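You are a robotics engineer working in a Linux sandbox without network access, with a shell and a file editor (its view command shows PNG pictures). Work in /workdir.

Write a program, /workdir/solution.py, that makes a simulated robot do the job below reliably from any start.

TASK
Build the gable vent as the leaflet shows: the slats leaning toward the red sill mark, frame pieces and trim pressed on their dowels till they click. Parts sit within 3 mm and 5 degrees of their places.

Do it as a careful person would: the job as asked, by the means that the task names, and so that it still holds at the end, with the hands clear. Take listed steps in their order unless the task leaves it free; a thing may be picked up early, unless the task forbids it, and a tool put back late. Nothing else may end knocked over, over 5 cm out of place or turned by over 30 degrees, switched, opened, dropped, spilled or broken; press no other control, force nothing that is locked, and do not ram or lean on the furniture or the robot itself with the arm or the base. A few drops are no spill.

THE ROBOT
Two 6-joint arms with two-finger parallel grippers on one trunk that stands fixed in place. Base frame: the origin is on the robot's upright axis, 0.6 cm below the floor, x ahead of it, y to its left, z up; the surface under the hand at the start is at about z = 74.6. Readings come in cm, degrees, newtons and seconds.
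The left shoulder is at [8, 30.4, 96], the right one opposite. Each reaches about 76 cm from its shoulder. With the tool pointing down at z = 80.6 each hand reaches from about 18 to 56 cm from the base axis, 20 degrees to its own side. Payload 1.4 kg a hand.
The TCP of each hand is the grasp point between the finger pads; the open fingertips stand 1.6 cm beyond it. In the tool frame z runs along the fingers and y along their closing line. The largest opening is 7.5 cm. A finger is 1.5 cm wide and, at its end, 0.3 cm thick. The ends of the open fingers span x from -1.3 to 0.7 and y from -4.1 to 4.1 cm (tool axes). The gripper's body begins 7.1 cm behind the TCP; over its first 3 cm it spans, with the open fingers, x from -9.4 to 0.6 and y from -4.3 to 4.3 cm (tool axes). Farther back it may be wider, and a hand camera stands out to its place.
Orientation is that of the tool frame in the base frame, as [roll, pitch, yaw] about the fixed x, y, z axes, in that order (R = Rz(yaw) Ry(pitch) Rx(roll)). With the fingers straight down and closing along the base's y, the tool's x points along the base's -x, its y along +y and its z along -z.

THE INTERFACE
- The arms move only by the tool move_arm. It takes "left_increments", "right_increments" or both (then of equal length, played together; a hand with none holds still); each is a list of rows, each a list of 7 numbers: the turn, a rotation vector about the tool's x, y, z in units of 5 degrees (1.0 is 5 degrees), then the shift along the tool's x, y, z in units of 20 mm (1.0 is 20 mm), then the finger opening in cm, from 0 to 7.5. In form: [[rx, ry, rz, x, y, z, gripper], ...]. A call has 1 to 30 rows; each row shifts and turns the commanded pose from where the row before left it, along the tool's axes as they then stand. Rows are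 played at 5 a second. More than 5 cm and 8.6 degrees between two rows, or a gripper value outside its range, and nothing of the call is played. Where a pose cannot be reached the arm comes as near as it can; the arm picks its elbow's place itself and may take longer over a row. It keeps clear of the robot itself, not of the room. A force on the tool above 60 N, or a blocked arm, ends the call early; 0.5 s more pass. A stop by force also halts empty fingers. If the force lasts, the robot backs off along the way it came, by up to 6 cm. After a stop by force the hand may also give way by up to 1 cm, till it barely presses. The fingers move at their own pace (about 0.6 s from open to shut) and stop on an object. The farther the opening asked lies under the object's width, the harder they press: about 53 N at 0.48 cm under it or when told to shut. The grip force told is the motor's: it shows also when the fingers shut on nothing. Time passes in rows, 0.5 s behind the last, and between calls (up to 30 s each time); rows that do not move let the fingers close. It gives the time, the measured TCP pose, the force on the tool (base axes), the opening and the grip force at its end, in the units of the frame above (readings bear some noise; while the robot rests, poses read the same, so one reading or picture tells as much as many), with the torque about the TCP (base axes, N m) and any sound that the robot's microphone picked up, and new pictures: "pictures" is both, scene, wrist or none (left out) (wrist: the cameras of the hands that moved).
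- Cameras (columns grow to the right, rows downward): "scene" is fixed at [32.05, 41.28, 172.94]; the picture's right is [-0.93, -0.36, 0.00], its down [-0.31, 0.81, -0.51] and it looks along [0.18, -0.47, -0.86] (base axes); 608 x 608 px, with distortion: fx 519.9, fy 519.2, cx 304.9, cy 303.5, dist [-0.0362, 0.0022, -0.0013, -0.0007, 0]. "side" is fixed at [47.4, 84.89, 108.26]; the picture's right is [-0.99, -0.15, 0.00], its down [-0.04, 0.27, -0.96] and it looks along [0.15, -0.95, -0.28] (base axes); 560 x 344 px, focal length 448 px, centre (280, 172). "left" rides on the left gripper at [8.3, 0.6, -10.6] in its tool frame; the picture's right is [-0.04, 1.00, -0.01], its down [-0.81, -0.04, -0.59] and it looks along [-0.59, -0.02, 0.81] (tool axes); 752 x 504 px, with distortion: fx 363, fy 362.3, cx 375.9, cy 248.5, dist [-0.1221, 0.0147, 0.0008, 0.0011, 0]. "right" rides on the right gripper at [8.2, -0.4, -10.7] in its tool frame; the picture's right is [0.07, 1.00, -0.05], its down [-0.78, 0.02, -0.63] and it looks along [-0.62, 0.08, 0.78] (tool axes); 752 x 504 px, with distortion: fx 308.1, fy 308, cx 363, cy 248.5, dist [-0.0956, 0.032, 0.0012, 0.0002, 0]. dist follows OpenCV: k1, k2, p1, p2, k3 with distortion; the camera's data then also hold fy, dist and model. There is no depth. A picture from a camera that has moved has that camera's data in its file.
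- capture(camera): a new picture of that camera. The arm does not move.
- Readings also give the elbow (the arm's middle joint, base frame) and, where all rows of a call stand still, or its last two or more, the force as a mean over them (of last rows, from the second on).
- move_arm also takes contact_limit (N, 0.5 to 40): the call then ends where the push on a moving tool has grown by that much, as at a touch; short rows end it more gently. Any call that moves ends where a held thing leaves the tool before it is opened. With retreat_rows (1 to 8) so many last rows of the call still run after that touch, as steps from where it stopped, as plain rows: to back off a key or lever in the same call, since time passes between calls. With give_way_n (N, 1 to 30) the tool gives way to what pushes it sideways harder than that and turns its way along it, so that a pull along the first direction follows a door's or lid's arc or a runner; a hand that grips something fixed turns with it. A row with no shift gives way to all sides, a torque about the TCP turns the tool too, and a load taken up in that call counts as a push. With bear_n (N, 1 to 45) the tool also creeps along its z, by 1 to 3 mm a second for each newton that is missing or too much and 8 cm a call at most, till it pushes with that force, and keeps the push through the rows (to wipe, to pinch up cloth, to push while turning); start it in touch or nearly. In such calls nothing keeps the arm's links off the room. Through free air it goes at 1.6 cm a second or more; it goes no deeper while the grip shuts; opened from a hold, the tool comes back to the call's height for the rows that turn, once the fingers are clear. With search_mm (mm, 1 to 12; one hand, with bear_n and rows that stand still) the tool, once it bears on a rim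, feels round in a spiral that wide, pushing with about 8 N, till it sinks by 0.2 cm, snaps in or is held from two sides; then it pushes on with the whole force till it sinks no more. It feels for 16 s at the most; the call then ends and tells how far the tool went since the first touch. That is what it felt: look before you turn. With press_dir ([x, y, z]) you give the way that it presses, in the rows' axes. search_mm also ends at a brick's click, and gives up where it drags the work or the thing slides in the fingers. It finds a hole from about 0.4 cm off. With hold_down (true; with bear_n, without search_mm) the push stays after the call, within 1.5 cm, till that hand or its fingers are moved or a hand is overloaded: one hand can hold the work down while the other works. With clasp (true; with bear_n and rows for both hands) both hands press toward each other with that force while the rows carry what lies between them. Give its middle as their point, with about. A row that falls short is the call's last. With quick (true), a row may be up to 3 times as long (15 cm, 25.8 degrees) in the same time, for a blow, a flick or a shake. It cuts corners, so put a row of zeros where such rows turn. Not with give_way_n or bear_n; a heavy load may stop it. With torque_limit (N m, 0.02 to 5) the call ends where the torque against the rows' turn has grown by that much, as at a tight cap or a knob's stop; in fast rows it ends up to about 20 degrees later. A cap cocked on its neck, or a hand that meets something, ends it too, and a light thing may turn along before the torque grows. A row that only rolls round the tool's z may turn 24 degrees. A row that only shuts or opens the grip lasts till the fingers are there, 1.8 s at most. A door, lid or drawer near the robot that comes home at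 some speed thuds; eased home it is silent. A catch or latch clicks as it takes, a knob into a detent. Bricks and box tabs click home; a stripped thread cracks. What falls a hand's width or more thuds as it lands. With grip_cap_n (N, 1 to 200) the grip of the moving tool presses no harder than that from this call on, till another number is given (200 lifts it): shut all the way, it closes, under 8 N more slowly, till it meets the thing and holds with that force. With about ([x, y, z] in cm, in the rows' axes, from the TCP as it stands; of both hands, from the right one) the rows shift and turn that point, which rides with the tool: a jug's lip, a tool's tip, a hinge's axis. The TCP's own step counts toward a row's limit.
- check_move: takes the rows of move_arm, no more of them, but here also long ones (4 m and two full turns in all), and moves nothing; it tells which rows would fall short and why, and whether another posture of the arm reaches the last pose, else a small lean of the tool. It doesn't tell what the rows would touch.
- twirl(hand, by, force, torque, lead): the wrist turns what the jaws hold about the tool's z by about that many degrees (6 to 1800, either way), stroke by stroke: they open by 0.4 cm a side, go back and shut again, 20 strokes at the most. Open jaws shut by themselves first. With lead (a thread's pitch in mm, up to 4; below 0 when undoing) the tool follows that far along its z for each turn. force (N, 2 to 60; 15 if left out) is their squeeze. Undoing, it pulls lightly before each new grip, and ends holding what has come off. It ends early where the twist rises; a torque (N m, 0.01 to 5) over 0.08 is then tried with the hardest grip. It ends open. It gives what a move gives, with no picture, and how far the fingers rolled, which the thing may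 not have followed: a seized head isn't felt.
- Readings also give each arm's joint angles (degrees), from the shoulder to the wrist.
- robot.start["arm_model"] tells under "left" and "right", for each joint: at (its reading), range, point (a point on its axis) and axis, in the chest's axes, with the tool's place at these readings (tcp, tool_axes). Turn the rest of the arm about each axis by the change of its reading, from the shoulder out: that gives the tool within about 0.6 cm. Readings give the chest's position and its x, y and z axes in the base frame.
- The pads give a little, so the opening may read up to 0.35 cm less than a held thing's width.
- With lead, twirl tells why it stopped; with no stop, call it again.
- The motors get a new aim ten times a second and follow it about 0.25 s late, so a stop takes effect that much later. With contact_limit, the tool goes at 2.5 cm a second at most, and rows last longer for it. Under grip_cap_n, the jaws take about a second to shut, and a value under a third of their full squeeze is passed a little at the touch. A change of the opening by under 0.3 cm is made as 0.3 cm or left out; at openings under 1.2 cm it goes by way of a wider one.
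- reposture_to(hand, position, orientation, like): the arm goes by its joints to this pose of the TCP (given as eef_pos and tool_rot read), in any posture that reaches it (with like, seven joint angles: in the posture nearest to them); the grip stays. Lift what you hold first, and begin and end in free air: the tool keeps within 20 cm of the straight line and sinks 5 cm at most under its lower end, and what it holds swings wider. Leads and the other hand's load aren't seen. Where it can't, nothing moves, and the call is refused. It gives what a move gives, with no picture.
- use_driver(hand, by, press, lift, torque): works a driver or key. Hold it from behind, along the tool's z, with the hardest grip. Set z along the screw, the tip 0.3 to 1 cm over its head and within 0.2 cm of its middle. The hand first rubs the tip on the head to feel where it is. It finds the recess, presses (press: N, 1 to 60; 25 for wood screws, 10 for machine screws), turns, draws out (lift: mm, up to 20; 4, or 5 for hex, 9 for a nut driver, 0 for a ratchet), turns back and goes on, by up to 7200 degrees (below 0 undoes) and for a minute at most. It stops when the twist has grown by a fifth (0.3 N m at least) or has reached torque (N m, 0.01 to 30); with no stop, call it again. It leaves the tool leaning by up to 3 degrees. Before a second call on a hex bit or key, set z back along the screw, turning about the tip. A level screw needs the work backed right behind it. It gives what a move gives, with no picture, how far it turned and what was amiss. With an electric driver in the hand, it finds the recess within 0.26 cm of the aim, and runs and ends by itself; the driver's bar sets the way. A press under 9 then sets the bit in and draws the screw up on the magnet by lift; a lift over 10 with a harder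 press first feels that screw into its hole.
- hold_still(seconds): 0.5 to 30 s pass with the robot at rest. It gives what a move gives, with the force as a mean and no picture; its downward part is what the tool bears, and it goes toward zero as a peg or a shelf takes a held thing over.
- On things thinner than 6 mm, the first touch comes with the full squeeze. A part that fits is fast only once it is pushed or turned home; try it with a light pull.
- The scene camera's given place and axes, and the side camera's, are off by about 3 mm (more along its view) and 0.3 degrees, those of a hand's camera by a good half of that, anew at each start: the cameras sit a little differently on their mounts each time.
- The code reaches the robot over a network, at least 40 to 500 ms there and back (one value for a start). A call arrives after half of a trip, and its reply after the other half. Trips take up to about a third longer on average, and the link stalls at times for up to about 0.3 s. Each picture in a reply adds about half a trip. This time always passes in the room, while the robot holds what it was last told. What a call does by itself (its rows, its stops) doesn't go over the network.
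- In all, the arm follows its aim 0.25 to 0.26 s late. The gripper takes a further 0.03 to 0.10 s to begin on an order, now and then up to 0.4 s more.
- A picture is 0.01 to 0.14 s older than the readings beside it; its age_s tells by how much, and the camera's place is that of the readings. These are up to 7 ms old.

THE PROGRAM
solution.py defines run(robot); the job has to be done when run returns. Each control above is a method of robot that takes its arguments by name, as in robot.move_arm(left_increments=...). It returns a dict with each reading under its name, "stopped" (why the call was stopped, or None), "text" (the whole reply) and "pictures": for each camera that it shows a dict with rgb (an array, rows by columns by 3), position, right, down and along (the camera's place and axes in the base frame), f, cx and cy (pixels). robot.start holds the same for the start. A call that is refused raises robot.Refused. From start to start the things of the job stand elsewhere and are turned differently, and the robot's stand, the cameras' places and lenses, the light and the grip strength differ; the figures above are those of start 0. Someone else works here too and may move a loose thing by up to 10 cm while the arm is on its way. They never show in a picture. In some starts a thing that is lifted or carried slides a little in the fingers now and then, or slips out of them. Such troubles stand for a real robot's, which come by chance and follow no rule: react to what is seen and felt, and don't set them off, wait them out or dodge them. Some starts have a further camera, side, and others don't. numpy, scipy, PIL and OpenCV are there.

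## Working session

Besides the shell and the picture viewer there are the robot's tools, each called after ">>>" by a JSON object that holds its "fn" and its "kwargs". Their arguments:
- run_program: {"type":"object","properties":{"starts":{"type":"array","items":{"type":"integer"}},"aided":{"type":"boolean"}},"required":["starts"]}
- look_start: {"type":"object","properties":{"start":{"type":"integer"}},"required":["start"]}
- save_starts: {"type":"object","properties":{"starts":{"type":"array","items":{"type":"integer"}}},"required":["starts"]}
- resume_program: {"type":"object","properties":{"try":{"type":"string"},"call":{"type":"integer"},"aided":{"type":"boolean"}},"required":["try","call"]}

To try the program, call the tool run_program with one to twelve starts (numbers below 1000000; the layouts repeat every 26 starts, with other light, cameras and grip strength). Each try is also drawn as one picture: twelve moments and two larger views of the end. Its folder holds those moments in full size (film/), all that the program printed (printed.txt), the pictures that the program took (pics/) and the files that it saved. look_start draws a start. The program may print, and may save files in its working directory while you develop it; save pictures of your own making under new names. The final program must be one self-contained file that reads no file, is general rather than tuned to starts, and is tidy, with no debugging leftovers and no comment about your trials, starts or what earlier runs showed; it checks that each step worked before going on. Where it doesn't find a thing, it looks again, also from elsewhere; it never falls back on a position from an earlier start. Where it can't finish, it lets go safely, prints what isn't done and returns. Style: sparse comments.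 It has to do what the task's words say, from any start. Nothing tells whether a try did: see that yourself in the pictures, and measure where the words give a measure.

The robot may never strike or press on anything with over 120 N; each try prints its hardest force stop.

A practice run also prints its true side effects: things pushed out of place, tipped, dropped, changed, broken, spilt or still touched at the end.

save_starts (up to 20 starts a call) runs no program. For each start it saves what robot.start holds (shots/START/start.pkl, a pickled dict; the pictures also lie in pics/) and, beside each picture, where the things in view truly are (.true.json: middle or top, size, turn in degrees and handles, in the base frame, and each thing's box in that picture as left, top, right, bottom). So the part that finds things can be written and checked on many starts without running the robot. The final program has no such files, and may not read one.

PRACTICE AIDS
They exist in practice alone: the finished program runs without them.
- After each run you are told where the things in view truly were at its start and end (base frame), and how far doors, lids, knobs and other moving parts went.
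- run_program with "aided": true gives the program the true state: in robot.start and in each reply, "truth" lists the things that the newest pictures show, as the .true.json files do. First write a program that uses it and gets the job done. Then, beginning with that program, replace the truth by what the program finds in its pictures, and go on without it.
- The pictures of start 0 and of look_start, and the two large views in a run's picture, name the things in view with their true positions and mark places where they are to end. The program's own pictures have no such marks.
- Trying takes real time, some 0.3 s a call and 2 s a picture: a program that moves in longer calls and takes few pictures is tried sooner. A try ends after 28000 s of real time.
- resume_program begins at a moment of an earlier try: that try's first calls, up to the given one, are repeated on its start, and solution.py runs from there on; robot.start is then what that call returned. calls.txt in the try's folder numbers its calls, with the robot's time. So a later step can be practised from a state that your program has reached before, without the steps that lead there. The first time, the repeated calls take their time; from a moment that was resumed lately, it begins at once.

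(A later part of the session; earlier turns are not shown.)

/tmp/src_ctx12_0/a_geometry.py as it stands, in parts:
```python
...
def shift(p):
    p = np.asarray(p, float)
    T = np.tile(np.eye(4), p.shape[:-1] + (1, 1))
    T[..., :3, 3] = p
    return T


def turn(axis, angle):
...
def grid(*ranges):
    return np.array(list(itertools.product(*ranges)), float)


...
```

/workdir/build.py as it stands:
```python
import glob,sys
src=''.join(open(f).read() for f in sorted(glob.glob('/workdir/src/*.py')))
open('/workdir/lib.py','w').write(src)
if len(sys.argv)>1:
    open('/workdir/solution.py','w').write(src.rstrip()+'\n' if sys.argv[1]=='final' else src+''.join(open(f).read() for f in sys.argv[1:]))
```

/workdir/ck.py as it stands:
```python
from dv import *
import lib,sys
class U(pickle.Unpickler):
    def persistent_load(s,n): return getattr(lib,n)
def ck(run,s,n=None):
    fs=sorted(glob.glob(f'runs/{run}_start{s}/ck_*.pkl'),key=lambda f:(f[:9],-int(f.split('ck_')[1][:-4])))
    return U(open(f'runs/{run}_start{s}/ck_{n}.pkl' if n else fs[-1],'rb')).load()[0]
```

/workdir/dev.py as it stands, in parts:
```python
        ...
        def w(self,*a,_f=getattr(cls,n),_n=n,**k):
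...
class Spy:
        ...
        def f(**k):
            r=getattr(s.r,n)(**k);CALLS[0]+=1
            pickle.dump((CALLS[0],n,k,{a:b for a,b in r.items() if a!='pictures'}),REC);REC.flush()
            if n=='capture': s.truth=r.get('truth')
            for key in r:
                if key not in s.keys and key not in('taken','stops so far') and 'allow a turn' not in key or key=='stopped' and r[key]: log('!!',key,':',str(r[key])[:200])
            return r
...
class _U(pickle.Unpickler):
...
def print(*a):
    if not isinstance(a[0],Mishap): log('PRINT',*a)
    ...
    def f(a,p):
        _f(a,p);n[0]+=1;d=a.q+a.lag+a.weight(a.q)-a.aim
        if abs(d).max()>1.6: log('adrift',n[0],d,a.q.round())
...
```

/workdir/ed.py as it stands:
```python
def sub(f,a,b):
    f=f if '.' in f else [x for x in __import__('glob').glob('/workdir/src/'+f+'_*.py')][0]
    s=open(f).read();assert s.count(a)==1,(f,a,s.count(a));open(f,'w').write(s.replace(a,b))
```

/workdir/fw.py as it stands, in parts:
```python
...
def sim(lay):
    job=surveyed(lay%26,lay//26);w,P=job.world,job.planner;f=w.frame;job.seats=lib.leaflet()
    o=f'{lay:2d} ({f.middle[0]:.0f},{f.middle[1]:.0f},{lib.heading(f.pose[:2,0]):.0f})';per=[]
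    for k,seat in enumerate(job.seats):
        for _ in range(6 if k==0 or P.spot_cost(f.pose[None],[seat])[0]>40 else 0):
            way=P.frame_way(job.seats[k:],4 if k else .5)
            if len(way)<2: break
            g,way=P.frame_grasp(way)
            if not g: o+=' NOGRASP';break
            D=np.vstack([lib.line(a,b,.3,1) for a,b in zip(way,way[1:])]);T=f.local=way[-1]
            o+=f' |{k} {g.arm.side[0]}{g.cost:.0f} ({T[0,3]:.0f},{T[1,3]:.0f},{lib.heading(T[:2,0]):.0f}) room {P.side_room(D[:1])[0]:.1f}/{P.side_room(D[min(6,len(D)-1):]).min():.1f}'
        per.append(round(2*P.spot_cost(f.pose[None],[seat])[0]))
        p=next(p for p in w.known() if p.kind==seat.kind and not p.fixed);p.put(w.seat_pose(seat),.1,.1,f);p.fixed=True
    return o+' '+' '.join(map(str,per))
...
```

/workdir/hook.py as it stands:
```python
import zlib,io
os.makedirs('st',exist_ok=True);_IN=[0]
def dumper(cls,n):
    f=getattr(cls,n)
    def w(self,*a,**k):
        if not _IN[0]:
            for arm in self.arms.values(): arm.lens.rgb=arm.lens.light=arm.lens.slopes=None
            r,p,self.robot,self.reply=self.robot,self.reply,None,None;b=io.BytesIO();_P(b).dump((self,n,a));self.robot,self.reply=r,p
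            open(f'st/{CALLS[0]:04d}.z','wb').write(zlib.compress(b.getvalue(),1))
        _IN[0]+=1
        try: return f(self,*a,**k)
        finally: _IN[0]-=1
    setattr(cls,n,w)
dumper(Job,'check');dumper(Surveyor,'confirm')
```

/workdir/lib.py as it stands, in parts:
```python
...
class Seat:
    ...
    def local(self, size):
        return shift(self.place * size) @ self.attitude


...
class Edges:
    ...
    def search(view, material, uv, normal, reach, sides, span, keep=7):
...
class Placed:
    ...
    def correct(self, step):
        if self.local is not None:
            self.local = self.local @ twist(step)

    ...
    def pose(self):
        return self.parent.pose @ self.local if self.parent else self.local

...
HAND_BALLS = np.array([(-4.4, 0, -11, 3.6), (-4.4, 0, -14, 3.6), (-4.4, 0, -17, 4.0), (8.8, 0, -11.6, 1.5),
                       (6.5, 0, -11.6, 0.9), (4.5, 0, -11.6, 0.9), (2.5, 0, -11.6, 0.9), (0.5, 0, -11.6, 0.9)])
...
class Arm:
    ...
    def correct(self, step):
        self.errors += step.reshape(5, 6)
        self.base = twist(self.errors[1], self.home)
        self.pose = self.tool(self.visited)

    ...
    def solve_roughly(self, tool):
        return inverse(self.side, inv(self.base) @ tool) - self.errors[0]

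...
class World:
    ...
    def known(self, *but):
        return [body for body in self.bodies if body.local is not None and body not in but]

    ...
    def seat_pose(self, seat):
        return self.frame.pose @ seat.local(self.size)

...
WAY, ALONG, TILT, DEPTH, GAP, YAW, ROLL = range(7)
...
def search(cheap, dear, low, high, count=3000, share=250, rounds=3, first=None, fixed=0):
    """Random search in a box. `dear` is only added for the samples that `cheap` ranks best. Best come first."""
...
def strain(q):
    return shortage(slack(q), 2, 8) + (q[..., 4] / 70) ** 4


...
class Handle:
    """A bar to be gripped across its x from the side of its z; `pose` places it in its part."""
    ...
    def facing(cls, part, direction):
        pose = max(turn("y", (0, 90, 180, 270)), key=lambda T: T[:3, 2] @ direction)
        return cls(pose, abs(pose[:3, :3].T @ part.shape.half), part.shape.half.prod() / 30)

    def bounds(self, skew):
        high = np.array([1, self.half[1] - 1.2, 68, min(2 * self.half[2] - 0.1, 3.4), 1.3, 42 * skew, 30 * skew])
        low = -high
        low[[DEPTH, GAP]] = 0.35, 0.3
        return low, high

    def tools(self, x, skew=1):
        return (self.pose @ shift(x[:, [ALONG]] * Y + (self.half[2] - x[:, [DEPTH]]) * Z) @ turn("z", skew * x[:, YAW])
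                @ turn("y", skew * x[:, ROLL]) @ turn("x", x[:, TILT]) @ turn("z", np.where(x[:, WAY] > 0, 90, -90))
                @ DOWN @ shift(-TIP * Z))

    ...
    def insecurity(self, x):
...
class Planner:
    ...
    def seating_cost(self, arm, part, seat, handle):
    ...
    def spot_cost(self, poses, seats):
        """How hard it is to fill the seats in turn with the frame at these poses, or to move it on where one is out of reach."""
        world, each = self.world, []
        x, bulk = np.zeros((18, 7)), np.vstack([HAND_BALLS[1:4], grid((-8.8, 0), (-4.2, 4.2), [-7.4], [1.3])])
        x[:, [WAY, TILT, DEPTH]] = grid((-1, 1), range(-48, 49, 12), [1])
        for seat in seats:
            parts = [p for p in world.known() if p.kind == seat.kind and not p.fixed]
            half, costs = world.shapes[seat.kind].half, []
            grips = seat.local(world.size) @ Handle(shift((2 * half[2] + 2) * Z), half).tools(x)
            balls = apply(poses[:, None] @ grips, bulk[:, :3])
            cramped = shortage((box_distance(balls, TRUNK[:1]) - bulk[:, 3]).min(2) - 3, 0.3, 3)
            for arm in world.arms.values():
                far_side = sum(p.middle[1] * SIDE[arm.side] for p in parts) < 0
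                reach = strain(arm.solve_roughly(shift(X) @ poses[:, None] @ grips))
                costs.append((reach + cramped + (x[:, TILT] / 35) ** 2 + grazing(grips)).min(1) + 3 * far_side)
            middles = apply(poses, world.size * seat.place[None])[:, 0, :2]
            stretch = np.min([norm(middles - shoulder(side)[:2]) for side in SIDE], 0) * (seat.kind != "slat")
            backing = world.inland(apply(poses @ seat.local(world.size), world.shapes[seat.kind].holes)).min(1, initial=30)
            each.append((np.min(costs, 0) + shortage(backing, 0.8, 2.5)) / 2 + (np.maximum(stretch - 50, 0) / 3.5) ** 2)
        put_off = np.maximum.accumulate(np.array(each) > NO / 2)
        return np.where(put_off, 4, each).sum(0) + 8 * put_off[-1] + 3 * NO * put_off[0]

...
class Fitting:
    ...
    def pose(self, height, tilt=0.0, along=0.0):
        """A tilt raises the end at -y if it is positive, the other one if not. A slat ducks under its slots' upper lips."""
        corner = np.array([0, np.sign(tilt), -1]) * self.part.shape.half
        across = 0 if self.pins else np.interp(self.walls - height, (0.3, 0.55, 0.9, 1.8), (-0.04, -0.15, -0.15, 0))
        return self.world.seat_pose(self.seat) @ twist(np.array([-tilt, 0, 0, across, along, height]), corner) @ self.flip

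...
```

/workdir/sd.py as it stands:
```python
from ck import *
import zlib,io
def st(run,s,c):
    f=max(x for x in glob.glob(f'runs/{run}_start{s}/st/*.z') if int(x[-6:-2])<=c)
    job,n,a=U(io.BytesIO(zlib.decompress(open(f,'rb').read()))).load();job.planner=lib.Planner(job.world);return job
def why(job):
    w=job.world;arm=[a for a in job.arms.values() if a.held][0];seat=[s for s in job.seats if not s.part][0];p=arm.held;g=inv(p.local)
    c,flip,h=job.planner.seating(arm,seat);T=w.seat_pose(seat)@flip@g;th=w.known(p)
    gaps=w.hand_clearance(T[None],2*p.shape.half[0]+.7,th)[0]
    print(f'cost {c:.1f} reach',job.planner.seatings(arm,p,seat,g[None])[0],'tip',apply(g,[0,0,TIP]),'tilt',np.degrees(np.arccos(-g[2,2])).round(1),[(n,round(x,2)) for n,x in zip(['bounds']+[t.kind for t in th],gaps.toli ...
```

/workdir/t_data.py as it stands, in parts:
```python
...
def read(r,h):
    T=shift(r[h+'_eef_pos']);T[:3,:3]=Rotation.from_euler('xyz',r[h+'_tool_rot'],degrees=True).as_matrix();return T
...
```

View /workdir/runs/040_start162/film.png

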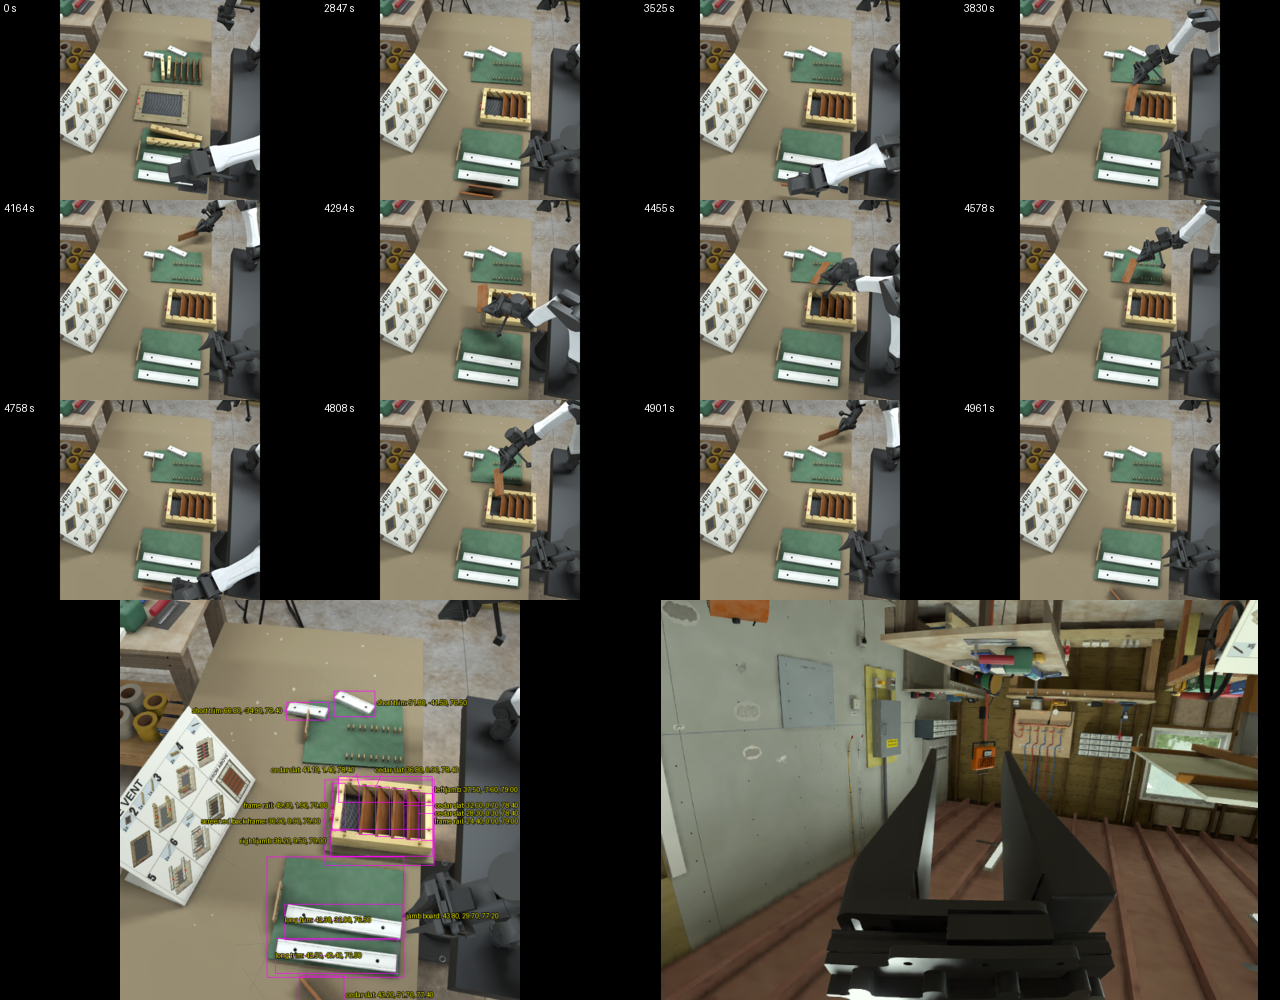

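```bash
cd /workdir && cat > /tmp/q.py <<'EOF'
from sd import *
job=ck('040',162,1380);job.world.correct((0,0));P=job.planner=lib.Planner(job.world);w=job.world;f=w.frame
seat=[s for s in job.seats if not s.part][0];part=[p for p in w.known() if p.kind=='slat' and not p.fixed][0]
h=lib.Handle.facing(part,lib.Z);here=f.local.copy()
f.local=lib.shift((37,1,here[2,3]))@lib.turn('z',94)
x=np.zeros((18,7));x[:,[0,2,3]]=lib.grid((-1,1),range(-48,49,12),[1])
np.set_printoptions(linewidth=200,suppress=True)
for arm in w.arms.values():
  for up in (-1.5,3,7.3):
    T=lib.shift(lib.X*(up>5))@w.seat_pose(seat)@lib.shift(up*lib.Z)@h.tools(x);q=arm.solve_roughly(T);s=lib.strain(q)
    print(arm.side,up,s.round(0),q[s.argmin()].round(0))
EOF
python3 - < /tmp/q.py; sed -n 95,174p src/a_geometry.py
```

```text
left -1.5 [76. 72. 68. 63. 58. 52. 45.  2. 45. 78. 75. 72. 68. 64. 59. 53. 47.  1.] [-22.  70. -41. -26. -56. -53.]
left 3 [80. 76. 72. 67. 62. 57. 51.  3.  4. 81. 79. 76. 72. 68. 64. 58. 53. 46.] [-17.  75. -51.  -5. -44. 112.]
left 7.3 [85. 81. 77. 73. 68. 63. 58. 52.  3. 85. 83. 81. 77. 74. 70. 65. 59. 53.] [-14.  75. -55.  -6. -54. 114.]
right -1.5 [50. 56. 61. 65. 69. 73. 76. 79. 81.  2. 50. 55. 60. 64. 69. 73. 77. 80.] [  18.   81.  -48.   -9.   54. -110.]
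right 3 [56. 61. 66. 70. 74. 77. 80. 82. 84. 49. 55. 60. 64. 69. 73. 77. 81. 84.] [  17.   91.  -82.   16.   54. -109.]
right 7.3 [62. 68. 72. 76. 80. 82. 85. 87. 88. 56. 61. 66. 70. 75. 79. 82. 86. 89.] [  16.   87. -103.   41.   54. -108.]


def heading(v):
    return np.degrees(np.arctan2(v[..., 1], v[..., 0]))


def ramp(value, zero, one):
    return np.clip((value - zero) / (one - zero), 0, 1)


def in_batches(function, items, size):
    return np.concatenate([function(some) for some in np.array_split(items, len(items) // size + 1)])


# ---------------------------------------------------------------- arm kinematics

DOWN = turn("y", 180)
UPPER_ARM, FOREARM, WRIST, TOOL = 26.4, (24.5, 0, 6.0), 7.4, (-4.4, 0, -16.63)
JOINT_LOW = np.array([-100, -60, -64, -178, -88, -118.0])
JOINT_HIGH = np.array([100, 118, 85, -2, 88, 118.0])
LINK_WEIGHTS = [((0, 0, 0), 0), ((0, 0, 13), 10), ((12, 0, 5), 10), ((0, 0, -3), 4), ((0, 0, -2), 4), ((0, 0, -7), 7)]


def shoulder(side):
    return np.array([6.0, 30.0 * SIDE[side], 96.0])


def links(side, q):
    """Poses of the six joints and the tool."""
    q = np.asarray(q, float)
    steps = [shoulder(side), (2, 0, 0), (0, 0, UPPER_ARM), FOREARM, (0, 0, -WRIST), (0, 0, 0)]
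    T, out = np.eye(4), []
    for k, (step, axis) in enumerate(zip(steps, "zyyyxz")):
        T = T @ shift(step) @ turn(axis, q[..., k])
        out.append(T)
    return out + [T @ shift(TOOL) @ DOWN]


def forward(side, q):
    return links(side, q)[-1]


def inverse(side, T):
    R = (T @ DOWN)[..., :3, :3]
    w = T[..., :3, 3] - R @ np.array(TOOL) - shoulder(side)
    swing = heading(w)
    R = turn("z", -swing)[..., :3, :3] @ R
    pitch = np.arctan2(R[..., 0, 2], R[..., 2, 2])
    lean = -np.arcsin(np.clip(R[..., 1, 2], -1, 1))
    roll = np.arctan2(R[..., 1, 0], R[..., 1, 1])
    out, up = norm(w[..., :2]) - 2 + WRIST * np.sin(pitch), w[..., 2] + WRIST * np.cos(pitch)
    a, b, d = UPPER_ARM, norm(FOREARM), np.hypot(out, up)
    bend = np.arccos(np.clip((d * d - a * a - b * b) / (2 * a * b), -1, 1)) - np.maximum(d - a - b, 0) / 10
    lift = np.arctan2(out, up) - np.arccos(np.clip((d * d + a * a - b * b) / (2 * a * d), -1, 1))
    elbow = bend - np.arctan2(FOREARM[0], FOREARM[2])
    return np.stack([swing, *np.degrees([lift, elbow, pitch - lift - elbow, lean, roll])], -1)


def slack(q):
    """Degrees left to the nearest joint limit, of which those of a straightening elbow count for little."""
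    return np.minimum((q - JOINT_LOW) * (1, 1, 0.35, 1, 1, 1), JOINT_HIGH - q).min(-1)


def screws(side, q, pivot):
    """The twist about the pivot that a degree of each joint makes; a column for each joint."""
    joints = links(side, q)
    axes = np.stack([T[..., :3, k] for T, k in zip(joints, (2, 1, 1, 1, 0, 2))], -2)
    levers = np.stack([pivot - T[..., :3, 3] for T in joints[:6]], -2)
    return np.swapaxes(np.concatenate([axes, np.radians(np.cross(axes, levers))], -1), -1, -2)


def own_load(side, q):
    """The torques (N m) that the arm's weight puts on its joints."""
    joints, weight, moment, torques = links(side, q), 0, 0, []
    for T, k, (centre, newtons) in zip(joints[5::-1], (2, 0, 1, 1, 1, 2), LINK_WEIGHTS[::-1]):
        weight, moment = weight + newtons, moment + newtons * (T[..., :3, :3] @ centre + T[..., :3, 3])
        torques.append((np.cross(Z, moment - weight * T[..., :3, 3]) * T[..., :3, k]).sum(-1) / 100)
    return np.stack(torques[::-1], -1)
```

```bash
cd /workdir && cat > /tmp/e.py <<'EOF'
from ed import sub
sub('g', """        x, bulk = np.zeros((18, 7)), np.vstack([HAND_BALLS[1:4], grid((-8.8, 0), (-4.2, 4.2), [-7.4], [1.3])])
        x[:, [WAY, TILT, DEPTH]] = grid((-1, 1), range(-48, 49, 12), [1])
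""", """        x, bulk = np.zeros((14, 7)), np.vstack([HAND_BALLS[1:4], grid((-8.8, 0), (-4.2, 4.2), [-7.4], [1.3])])
        x[:, [WAY, TILT, DEPTH]] = [(way, way * tilt, 1) for way in (-1, 1) for tilt in range(-24, 49, 12)]
""")
s=open('fw.py').read()
s=s.replace("""        per.append(round(2*P.spot_cost(f.pose[None],[seat])[0]))
        p=next(p for p in w.known() if p.kind==seat.kind and not p.fixed);""","""        p=next(p for p in w.known() if p.kind==seat.kind and not p.fixed);h=lib.Handle.facing(p,lib.Z);cs=[]
        for arm in w.arms.values():
            reach,room=P.seating_cost(arm,p,seat,h);cs.append(min(99,lib.search(lambda x:h.insecurity(x)+reach(x),room,*h.bounds(0),count=1500,share=100,rounds=2)[1][0]))
        per.append('%.0f/%.0f'%tuple(cs))
        """)
open('fw.py','w').write(s)
EOF
python3 - < /tmp/e.py && python3 build.py dev.py hook.py && time timeout 570 python3 fw.py 6 32 58 4 15 3 2 7
```

```text
 6 (53,1,95) |0 r5 (39,-1,110) room 3.5/1.5 3/2 2/3 2/2 4/58 4/22 4/67 6/73 10/80 17/88 4/3 3/4 3/2 6/58
32 (53,1,95) |0 l5 (39,-0,87) room 3.5/2.4 |6 l2 (33,-1,110) room 2.7/1.4 |10 r3 (39,-2,95) room 1.5/2.4 4/2 2/5 2/2 5/8 6/6 8/8 4/36 5/73 12/86 3/3 3/4 3/2 8/8
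58 (53,1,95) |0 r5 (39,-1,110) room 3.6/1.5 3/2 2/3 2/2 4/58 4/22 4/68 6/73 10/81 17/91 4/3 3/4 3/2 6/58
 4 (65,-3,172) |0 r9 (41,-1,172) room 1.8/2.0 3/4 2/2 5/2 2/7 3/6 3/8 3/15 3/26 6/99 5/5 3/3 6/3 4/6
15 (61,-9,178) |0 r5 (43,-10,178) room 2.9/2.3 7/2 3/2 26/2 3/3 3/3 3/4 3/5 3/8 6/16 9/3 4/3 26/3 4/5
 3 (52,-12,-169) |0 r5 (42,-10,-26) room 1.5/0.4 2/2 57/3 4/3 7/2 6/3 7/2 8/3 12/3 19/6 3/3 60/4 4/3 9/3
 2 (50,7,-6) |0 l5 (38,4,-6) room 1.9/2.2 2/2 2/4 2/15 3/2 3/3 4/3 5/3 8/3 15/6 3/3 4/5 3/8 5/3
 7 (64,-13,0) |0 r7 (42,-12,-7) room 3.6/2.2 3/2 14/2 3/3 22/2 10/2 16/3 24/3 99/3 99/6 4/3 16/3 3/4 24/3
real	2m34.703s
user	4m28.590s
sys	0m17.317s
```

```bash
cd /workdir && cat > /tmp/e.py <<'EOF'
from ed import sub
sub('g', """(reach + cramped + (x[:, TILT] / 35) ** 2""", """(reach + cramped + (x[:, TILT] / 25) ** 2""")
sub('g', """        reach, room = self.seating_cost(taker, part, seat, handle)
        low, high = handle.bounds(0)
        low[GAP] = high[GAP] = 1.0
        x, costs = search(lambda x: handle.insecurity(x) + np.minimum(reach(x), 15), room, low, high, share=500, rounds=0)
""", """        (reach, room), (givers_reach, _) = (self.seating_cost(arm, part, seat, handle) for arm in (taker, giver))
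        low, high = handle.bounds(0)
        low[GAP] = high[GAP] = 1.0

        def seat_or_pass_back(x):
            return handle.insecurity(x) + np.minimum(reach(x), 12 + np.clip(givers_reach(x).min(), 3, 11))

        x, costs = search(seat_or_pass_back, room, low, high, count=6000, share=1000, rounds=0)
""")
EOF
python3 - < /tmp/e.py && python3 build.py dev.py hook.py && for s in 157 159 160 161 168 171 174 178 181; do ./lb 040 $s; done
```

```text
== 040_start157 40:su<r10(41,-0,8)<l2..p! 106:rija<l5..p! 156:hera<r7...p! 217:sira<r21<l13...p! 298:sl5<r3.. 339:sl4<r3.. 380:sl3<r3.. 421:sl2<r5.. 465:sl1<r7.. 505:letr<l4..p! 561:ritr<l7..p! 608:hetr<r7...p! 669:sitr
  669 no grasp on a short trim |(41,-0,8)
  699 no grasp on a short trim |f(41,-0,8)<r22<l11....p! BUILT END814
== 040_start159 42:su<r5f(43,-9,-30)<l11<r8..p! 154:rija<l18<r10..p! 222:hera<r6....p! 299:sira<r3...p! 356:sl5<r3.. 396:sl4<r3.. 436:sl3<r3
  441 things have moved near the slat |(43,-9,-30)<r3.. 502:sl2<r3.. 544:sl1<r6.. 583:letr<l4..p! 631:ritr<l25<r11..p! 704:hetr<r8..p! 757:sitr<r6..p! BUILT END813
== 040_start160 40:su<r9
  44 the frame isn't where it should be |f<r7(42,-1,172)<r27<l7..p! 146:rija<r16..p! 196:hera<r16<l9...p! 269:sira<r16<l9....p! 360:sl5<r7..p 417:sl4<r11.. 456:sl3<r14<l8.. 523:sl2<r15<l9.. 582:sl1<r20<l15.. 638:letr<l17..p! 687:ritr<l5..p! 747:hetr<r4..p! 795:sitr<r12..
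  840 the frame has moved |(42,-1,170)..p! BUILT END893
== 040_start161 40:su<r5(43,-5,-117)<l13<r6..p! 128:rija<l5..p! 176:hera<r7...p! 233:sira<r1(45,-5,-116)<r15<l6...p! 355:sl5<r3... 407:sl4<r3.. 452:sl3<r3.. 495:sl2<r4.. 539:sl1<r7... 601:letr<l6..p! 661:ritr<l8..p! 718:hetr<r8..p! 769:sitr<r7...p! BUILT END825
== 040_start168 40:su<r5(41,-1,-81)<l18<r7..p! 127:rija<l4..p! 181:hera<r17<l10...p! 261:sira<r15<l7...p! 336:sl5<r3.. 380:sl4<r3.. 421:sl3<r3.. 464:sl2<r3.. 507:sl1<r6.. 553:letr<l4..p! 603:ritr<l7..p! 658:hetr<r14...p
  714 the head trim has left its place |f(41,-1,-82)<l7...p! 795:sitr<r4..p! BUILT END850
== 040_start171 41:su<r5(44,-10,178)<l14<r6...p! 134:rija<l15<r7..p! 204:hera<r5...p! 259:sira<r10...p! 318:sl5<r4
  323 the slat isn't where it should be |fff(44,-10,178)<r4.. 380:sl4<r5
  385 things have moved near the slat |f(44,-10,178)<r5.. 446:sl3<r6.. 487:sl2<r11..........
  656 the slat 2 doesn't go in |(44,-10,178).. 699:sl1
  707 no grasp on a slat |(44,-10,178)
  731 no grasp on a slat |(44,-10,178)
  758 no grasp on a slat |f(44,-10,178)<r24v
  795 no way to hand the slat over |f(44,-10,178)<r19<l13.. 881:letr<l20<r11..p! 953:ritr<l5..p! 1001:hetr<r5..p! 1053:sitr<r23<l13..p! BUILT END1121
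== 040_start174f 66:su<l4(41,2,-69)<l6.!. 116:rija<l3..p! 172:hera<r15<l8...p! 253:sira<r6...p! 311:sl5<r3.. 352:sl4<r3.. 393:sl3<r3.. 434:sl2<r3.. 481:sl1<r6.. 523:letr<l4..p! 577:ritr<l5
  581 the long trim isn't where it should be |f(41,2,-69)<l5..p! 657:hetr<r20<l10...p! 735:sitr<r4..p! BUILT END786
== 040_start178 40:su<r5(42,-2,-112)<l14<r6..p! 124:rija<r8..p! 181:hera<r6....p! 250:sira<r14<l6...p! 321:sl5<r3.. 365:sl4<r3.. 409:sl3<r3.. 453:sl2<r3.. 498:sl1<r7.. 539:letr<l5..p! 593:ritr<l7...p! 646:hetr<r10..p! 699:sitr<r27<l11..p! BUILT END774
== 040_start181 40:su<r5(40,-6,-84)<l20<r13..p! 120:rija<r6...p! 192:hera<r12...p! 256:sira<r16<l10...p! 334:sl5<r3.. 376:sl4<r3.. 419:sl3<r3.. 464:sl2<r3.. 509:sl1<r7... 561:letr<l4
  566 things have moved near the long trim |f(41,-6,-84)<l4..p! 630:ritr<l11..p! 681:hetr<r20<l14...p! 761:sitr<r4..p! BUILT END808
```

```bash
cd /workdir && awk '$1>=259 && $1<=275' runs/040_start171/log.txt | cut -c1-200; echo; awk '$1>=487 && $1<=700' runs/040_start171/log.txt | grep -av " settle\| check \| see " | cut -c1-170 | head -70
```

```text
259  see l RA0/0 
259  see r bo54/139 sl78/132 sl80/119 bo75/117 le70/193 fr66/163 ri76/132 RA78/88 [ 0.02 -0.04 -0.01 -0.03  0.05  0.03]
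259 truth ([43.3, -22.4, 78.9], -2.0, 0) ([43.8, -10.1, 75.8], 178.0, 0)
259 CHECKPOINT sill rail
259 fill >sill rail
259  fetch >sill rail
259   close_on rail@[ 69 -34  78] G(r c10.7 [ -0.4  -0.  -17.5   2.5   1.1   0.   23.1])
263    see r sl62/152 fr61/74 RA75/135 
263    see s bo62/103 fr36/42 ra39/32 RA77/20 [ 0.04 -0.15 -0.02  0.02 -0.01  0.08]
265    settle 0.04/0.13 in 1
267    settle 0.15/0.15 in 1
268   lift R G(r c10.7 [ -0.4  -0.  -17.5   2.5   1.1   0.   23.1])
269    came_along R
269  get_ready R >sill rail
272   see r fr43/126 sl8/121 bo7/78 sl11/61 RA80/89 
272   see s bo9/108 sh32/42 sh33/41 sl29/34 sl25/34 sl4/34 sl24/33 sl28/33 fr30/41 ra45/32 RA59/11 [ 0.29  1.05 -0.09 -0.01 -0.21 -0.1 ]
272   seating 2.1 rel 0.0
272  mount R >sill rail

487 truth ([43.9, -10.1, 78.3], 178.0, 35) ([43.8, -10.1, 75.8], 178.0, 0)
487 CHECKPOINT slat 2
487 fill >slat 2
487  fetch >slat 2
487   close_on slat@[ 56 -38  78] G(r c11.6 [ 0.8 -0.6 32.4  2.2  1.2  0.   0. ])
499   lift R G(r c11.6 [ 0.8 -0.6 32.4  2.2  1.2  0.   0. ])
500    came_along R
500  get_ready R >slat 2
503   seating 11.9 rel 1.7999999999999998
503  mount R >slat 2
507   offs [-0.19 -0.04  8.44] [-0.16 -0.04  8.52]
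515   felt [0.22 0.12 5.25] [0.3  0.12 5.44]
519   offs [0.11 0.73 5.3 ] [0.11 0.73 5.38]
531   felt [0.61 0.23 4.97] [0.54 0.23 5.11]
535   offs [0.35 0.38 5.24] [0.33 0.38 5.02]
546   felt [0.57 0.23 4.88] [0.58 0.23 5.01]
550   offs [0.19 0.28 5.28] [0.23 0.28 5.12]
560   felt [0.62 0.18 4.84] [0.55 0.18 4.94]
564   offs [ 0.2  -0.12  5.51] [ 0.2  -0.14  4.89]
572   felt [0.78 0.18 4.83] [0.71 0.18 4.92]
580   offs [0.26 0.38 5.47] [0.29 0.38 5.37]
589   felt [0.92 0.06 4.69] [0.76 0.06 4.75]
593   offs [0.33 0.31 5.28] [0.36 0.31 5.24]
605   felt [0.25 0.38 4.83] [0.38 0.38 5.  ]
609   offs [-0.03  0.43  5.01] [0.09 0.43 4.96]
622   felt [0.76 0.07 4.79] [0.61 0.07 4.85]
626   offs [0.59 0.01 5.05] [0.35 0.   4.7 ]
635   felt [1.09 0.04 4.59] [0.98 0.04 4.53]
639   offs [0.21 0.15 5.45] [0.32 0.15 5.33]
650   felt [1.51 0.01 4.29] [1.39 0.01 4.34]
654   back_out R 
654    felt [0.38 0.21 5.45] [0.43 0.2  5.31]
656   MISHAP the slat 2 doesn't go in
656 survey 
667  take_stock 
667 bring_frame 
667 FRAME 44,-10,178
667 fill >slat 2
667  get_ready R >slat 2
670   seating 7.2 rel 0.0
670  mount R >slat 2
675   offs [-0.07 -0.34  8.57] [ 0.11 -0.34  8.6 ]
685   felt [-0.08  0.1   3.97] [-0.12  0.1   3.98]
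686   felt [-0.11  0.14  2.54] [-0.14  0.14  2.56]
687   felt [-0.09  0.2   0.42] [-0.15  0.2   0.45]
691   offs [-0.12  0.1   0.35] [-0.21  0.1   0.4 ]
696  felt [-0.06  0.01 -0.01] [-0.04  0.01  0.03]
696  felt [-0.06  0.01 -0.01] [-0.04  0.01  0.03]
699 truth ([44.1, -5.9, 78.3], 178.0, 35) ([43.8, -10.2, 75.8], 178.0, 0)
699 CHECKPOINT slat 1
699 fill >slat 1
699  fetch >slat 1
699   draw slat@[ 60 -37  78]
```

```bash
cd /workdir && ls runs/040_start171/ov | awk '{printf "%s ", $1}' | sed 's/.jpg//g' | cut -c1-2600; cat ov
```

```text
004s 006s 009l 014r 018l 021l 024l 027l 031r 034r 037r 040r 041l 041r 041s 045r 045s 056r 056s 061l 061s 069l 069s 073l 073s 077l 077r 086r 086s 091l 091r 096l 096r 1001l 1001r 1005r 1005s 1017r 1017s 1022l 1022r 1028l 1028r 1035l 1035r 1040l 1040r 1044r 1053l 1053r 1057r 1057s 105l 105r 1065r 1065s 1069r 1069s 1073l 1073r 1084l 1084s 1089l 1089r 1094l 1094r 1102l 1102r 1107l 1107r 1111l 1120l 1120r 117l 117r 122l 122r 126r 134l 134r 139l 139s 150l 150s 154l 154s 158l 158r 167r 167s 173l 173r 177l 177r 187l 187r 192l 192r 196r 204l 204r 208r 208s 216r 216s 221l 221r 227l 227r 234l 234r 241l 241r 246l 246r 250r 259l 259r 263r 263s 272r 272s 277l 277r 282l 282r 291l 291r 300l 300r 305l 305r 309l 318l 318r 323r 323s 326s 329l 332l 337r 340r 341l 341r 341s 345r 345s 352r 352s 357l 357r 362l 362r 372l 372r 377l 377r 380l 380r 385r 385s 388s 392l 395l 400r 403r 404l 404r 404s 408r 408s 418r 418s 423l 423r 429l 429r 438l 438r 443l 443r 446l 446r 451r 451s 460r 460s 465l 465r 470l 470r 479l 479r 484l 484r 487l 487r 492r 492s 503r 503s 507l 507r 512l 512r 519l 519r 526l 526r 535l 535r 541l 541r 550l 550r 555l 555r 564l 564r 569l 569r 576l 576r 580l 580r 585l 585r 593l 593r 600l 600r 609l 609r 615l 615r 626l 626r 632l 632r 639l 639r 645l 645r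 654l 654r 660s 663l 666l 667l 667s 670r 670s 675l 675r 682l 682r 691l 691r 696l 696r 699l 699r 703r 710s 713l 716l 720r 723r 724l 724r 724s 727r 734s 738l 741l 746r 749r 750l 750r 750s 753r 761s 764l 767l 771r 774r 775l 775r 775s 779r 779s 791r 791s 798s 802l 805l 810r 813r 814l 814r 814s 818r 818s 828r 828s 832r 832s 836l 836r 846l 846s 851l 851r 857l 857r 873l 873r 878l 878r 881l 881r 886l 886s 894l 894s 898l 898s 902l 902r 914r 914s 919l 919r 925l 925r 936l 936r 941l 941r 945r 953l 953r 958l 958s 966l 966s 971l 971r 976l 976r 983l 983r 988l 988r 992r 
#!/bin/bash
# ov RUN START cols scale names...
d=/workdir/runs/$1_start$2/ov; c=$3; s=$4; shift 4; f=""
for n in "$@"; do [ -f $d/$n.jpg ] && f="$f $d/$n.jpg" || echo "no $n"; done
rm -f /workdir/v/m.png; python3 /workdir/mont.py $c $s $f
```

```bash
cd /workdir && ./ov 040 171 3 0.62 263r 272r 272s 503r 507r 512l 519l 519r 670r 675r 703r 753r
```

```text
(no output)
```

View /workdir/v/m.png

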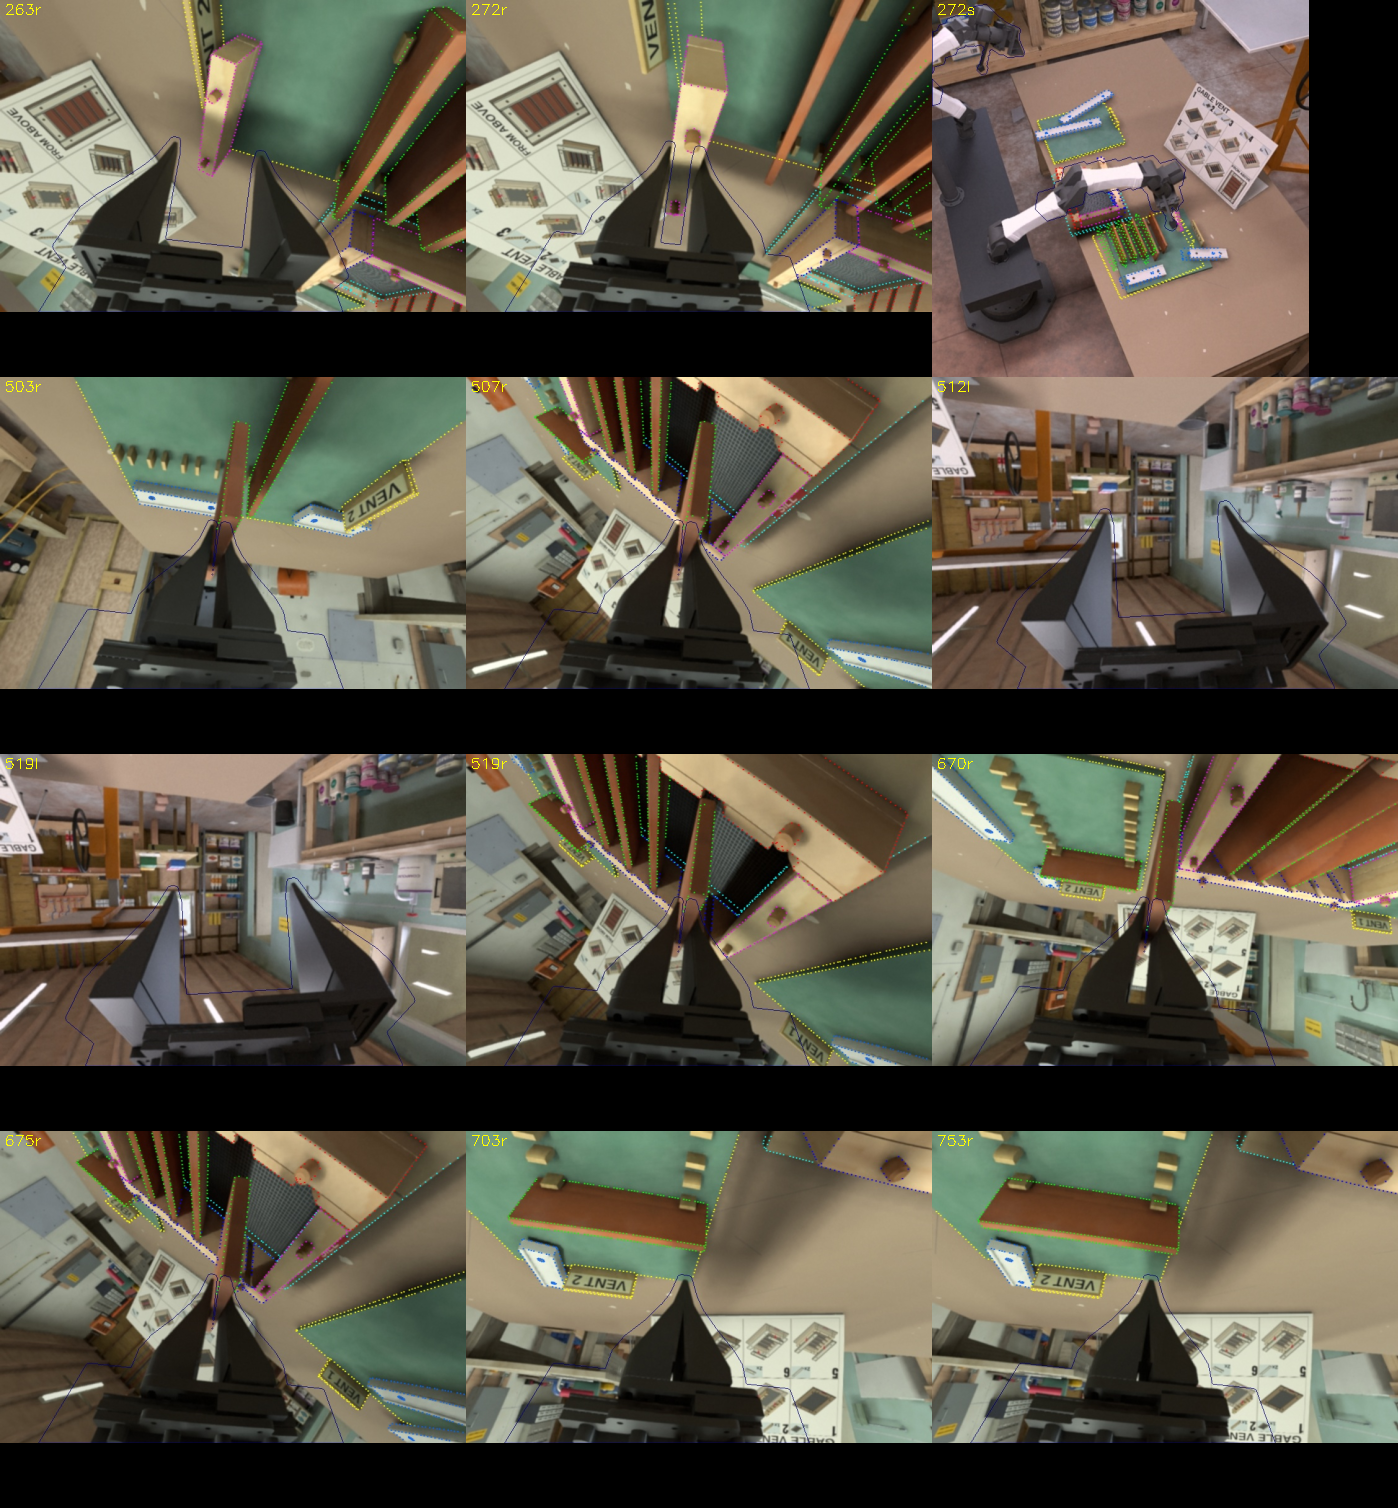

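```bash
cd /workdir && awk '$1>=500 && $1<=520' runs/040_start171/log.txt | cut -c1-200; awk '$1>=572 && $1<=586' runs/040_start171/log.txt | cut -c1-200; cat src/h_motion.py; grep -an "no view\|watch" dev.py hook.py
```

```text
500    came_along R
500  get_ready R >slat 2
503   see r bo60/143 sl71/101 SL59/50 
503   see s bo68/114 fr48/46 SL71/18 [ 1.16  0.22 -0.76  0.1  -0.15  0.3 ]
503   seating 11.9 rel 1.7999999999999998
503  mount R >slat 2
507   see l SL0/0 
507   see r le63/118 fr57/74 bo71/145 SL67/50 [ 0.12 -0.03 -0.17  0.01 -0.01  0.02]
507   offs [-0.19 -0.04  8.44] [-0.16 -0.04  8.52]
509   settle 0.10/0.12 in 1
512   see l SL0/0 
512   see r ri57/125 le60/117 fr42/53 bo72/130 SL68/50 [ 0.05  0.06 -0.03  0.   -0.01  0.01]
513   settle 0.04/0.1 in 1
515   felt [0.22 0.12 5.25] [0.3  0.12 5.44]
519   see l SL0/0 
519   see r ri65/130 le56/112 fr35/48 bo70/119 SL80/47 [ 0.24 -0.3  -0.05 -0.11  0.59 -0.32]
519   offs [0.11 0.73 5.3 ] [0.11 0.73 5.38]
572   felt [0.78 0.18 4.83] [0.71 0.18 4.92]
576   see l SL0/0 
576   see r ri65/129 le55/128 fr37/46 bo68/146 SL75/49 [-0.27  0.11  0.33 -0.04  0.   -0.01]
580   see l fr39/45 SL37/19 
580   see r le56/129 ri66/129 fr39/47 bo69/147 SL75/48 [-0.47 -0.03  0.05 -0.02  0.02 -0.08]
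580   offs [0.26 0.38 5.47] [0.29 0.38 5.37]
582   settle 0.10/0.12 in 1
585   see l fr41/44 SL35/16 
585   see r le61/116 ri70/116 fr42/87 bo69/151 SL77/50 [ 0.69 -0.02 -0.07  0.01 -0.04  0.11]
# ---------------------------------------------------------------- moving and looking


class Mishap(Exception):
    """A step didn't go as planned; `place` is where to look."""

    def __init__(self, what, place=None):
        super().__init__(what)
        self.place = place


class Halt(Mishap):
    """The robot ended a move early."""


class Rig:
    def __init__(self, robot):
        self.robot, self.world = robot, World(robot.start)
        self.planner, self.arms = Planner(self.world), self.world.arms
        self.reply, self.clicked = robot.start, False

    def take(self, reply):
        self.reply = reply
        self.clicked |= any(sound in str(reply.get("heard")) for sound in ("snap", "click"))
        for side, arm in self.arms.items():
            arm.q, arm.width = inverse(side, read_pose(reply, side)), reply[side + "_width"]
            arm.visit(arm.q)

    def play(self, arm, aims, rest=1, **options):
        """Sends the arm's aim through these postures, one row each unless a step is too long for that."""
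        aims = [arm.aim, *(np.clip(aim, JOINT_LOW, JOINT_HIGH) for aim in aims)]
        aims = np.vstack([arm.aim, *(joint_steps(arm.side, a, b, 4.8, 8.4) for a, b in zip(aims, aims[1:])),
                          *[aims[-1]] * rest])
        poses = forward(arm.side, aims)
        steps = between(np.eye(4), inv(poses[:-1]) @ poses[1:]) / (5, 5, 5, 2, 2, 2)
        rows = np.c_[steps.round(7), np.full(len(steps), arm.opening)].tolist()
        for k in range(0, len(rows), 30):
            self.take(self.robot.move_arm(**{arm.side + "_increments": rows[k:k + 30]}, **options))
            arm.aim = aims[:k + 31][-1]
            trouble = self.reply["stopped"] or next((v for k, v in self.reply.items() if "out of reach" in k), None)
            if trouble:
                arm.aim, arm.goal, arm.droop = arm.q, arm.q, np.zeros(6)
            for hand in self.arms.values():
                if hand.held and hand.width < hand.clasp / 2:
                    part, hand.held = hand.held, None
                    part.forget()
                    raise Mishap(f"the {part.kind} slipped out of the fingers", hand.pose[:3, 3])
            if trouble:
                raise Halt(f"the {arm.side} arm was stopped: {trouble}", arm.pose[:3, 3])

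    def follow(self, arm, path):
        """Moves through free air, and learns from where the joints come to rest."""
        arm.unsettle(False)
        self.play(arm, arm.lead(np.array(path), arm.q))
        arm.droop = np.clip(arm.droop + 0.6 * np.clip(path[-1] - arm.q, -2, 2), -2.5, 2.5)

    def push(self, arm, tools, forces, point):
        """Goes through poses while exerting these forces at a point, which is given in tool axes."""
        path = arm.solve(np.array(tools))
        gives = [arm.give(q, force, apply(forward(arm.side, q), point)) for q, force in zip(path + arm.errors[0], forces)]
        arm.unsettle(True)
        self.play(arm, arm.lead(path, arm.goal) + gives)

    def travel(self, arm, goal):
        width = arm.width if arm.held else max(arm.width, arm.opening)
        stops, safe = self.planner.route(arm, goal, width)
        other = self.world.other(arm)
        if not safe and not other.held and abs(other.q - other.rest).max() > 5:
            self.go_through(other, self.planner.route(other, other.rest, other.width)[0])
            stops, safe = self.planner.route(arm, goal, width)
        if not safe:
            raise Mishap(f"no free way for the {arm.side} arm")
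        self.go_through(arm, stops)

    def go_through(self, arm, stops):
        path = []
        for a, b in zip([arm.q, *stops], stops):
            if abs(b - a).max() > 0.3 or b is stops[-1]:
                near = b + (a - b) * min(0.5, 2.5 / (abs(b - a).max() + 1e-9))
                path += [*joint_steps(arm.side, a, near, 3.2, 7), (near + b) / 2, b]
        self.follow(arm, path)
        aim = arm.q + arm.lag + arm.weight(arm.q)
        if abs(aim - arm.aim).max() > 2.2:  # the robot has changed its commanded pose, as it does after falling short
            arm.aim, arm.goal, arm.droop = aim, arm.q, np.zeros(6)
            self.follow(arm, path[-1:])

    def glide(self, arm, tool, cm=1.0):
        path = arm.solve(line(arm.pose, tool, cm, 4))
        if slack(path).min() < min(-1, slack(arm.q) - 1):
            raise Mishap(f"out of the {arm.side} arm's reach")
        self.follow(arm, path)

    def settle(self, arm, tool, tolerance, points=((0, 0, TIP),), loose=np.zeros(3), tries=6):
        """Corrects till the points, in tool axes, are where they should be; along `loose` it matters less."""
        droop = arm.droop
        for k in range(tries + 1):
            off = apply(arm.pose, points) - apply(tool, points)
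            error = norm(off - 0.6 * np.outer(off @ loose, loose)).max()
            blocked = k >= min(3, tries) and norm(off).max() > 0.45
            if blocked or k == tries > 3 and error > 2 * tolerance:
                arm.droop = droop
            if blocked or error < tolerance or k == tries:
                return error
            self.glide(arm, tool)

    def grip(self, arm, opening):
        arm.opening = float(np.clip(opening, 0, WIDEST))
        self.play(arm, [], 2)

    def look(self, *cameras, focus=None):
        self.take(self.robot.hold_still(seconds=0.5))
        views = [self.world.view(name, self.robot.capture(camera=name)["pictures"][name]) for name in cameras]
        self.world.study(views, focus)
        return views

    def park(self, *arms):
        for arm in arms or self.arms.values():
            if arm.held:
                self.travel(arm, arm.solve(shift(8 * Z) @ self.planner.resting_place(arm)))
            elif abs(arm.q - arm.rest).max() > 5:
                self.travel(arm, arm.rest)

    def watch(self, arm, points, normals, headroom, seen=0, postures=()):
        q, better = self.planner.viewpoint(arm, points, normals, headroom, seen, postures)
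        stops, safe = ([], False) if q is None else self.planner.route(arm, q, WIDEST)
        if not safe:
            return seen
        arm.opening = WIDEST
        with contextlib.suppress(Halt):
            self.go_through(arm, stops)
        return better
```

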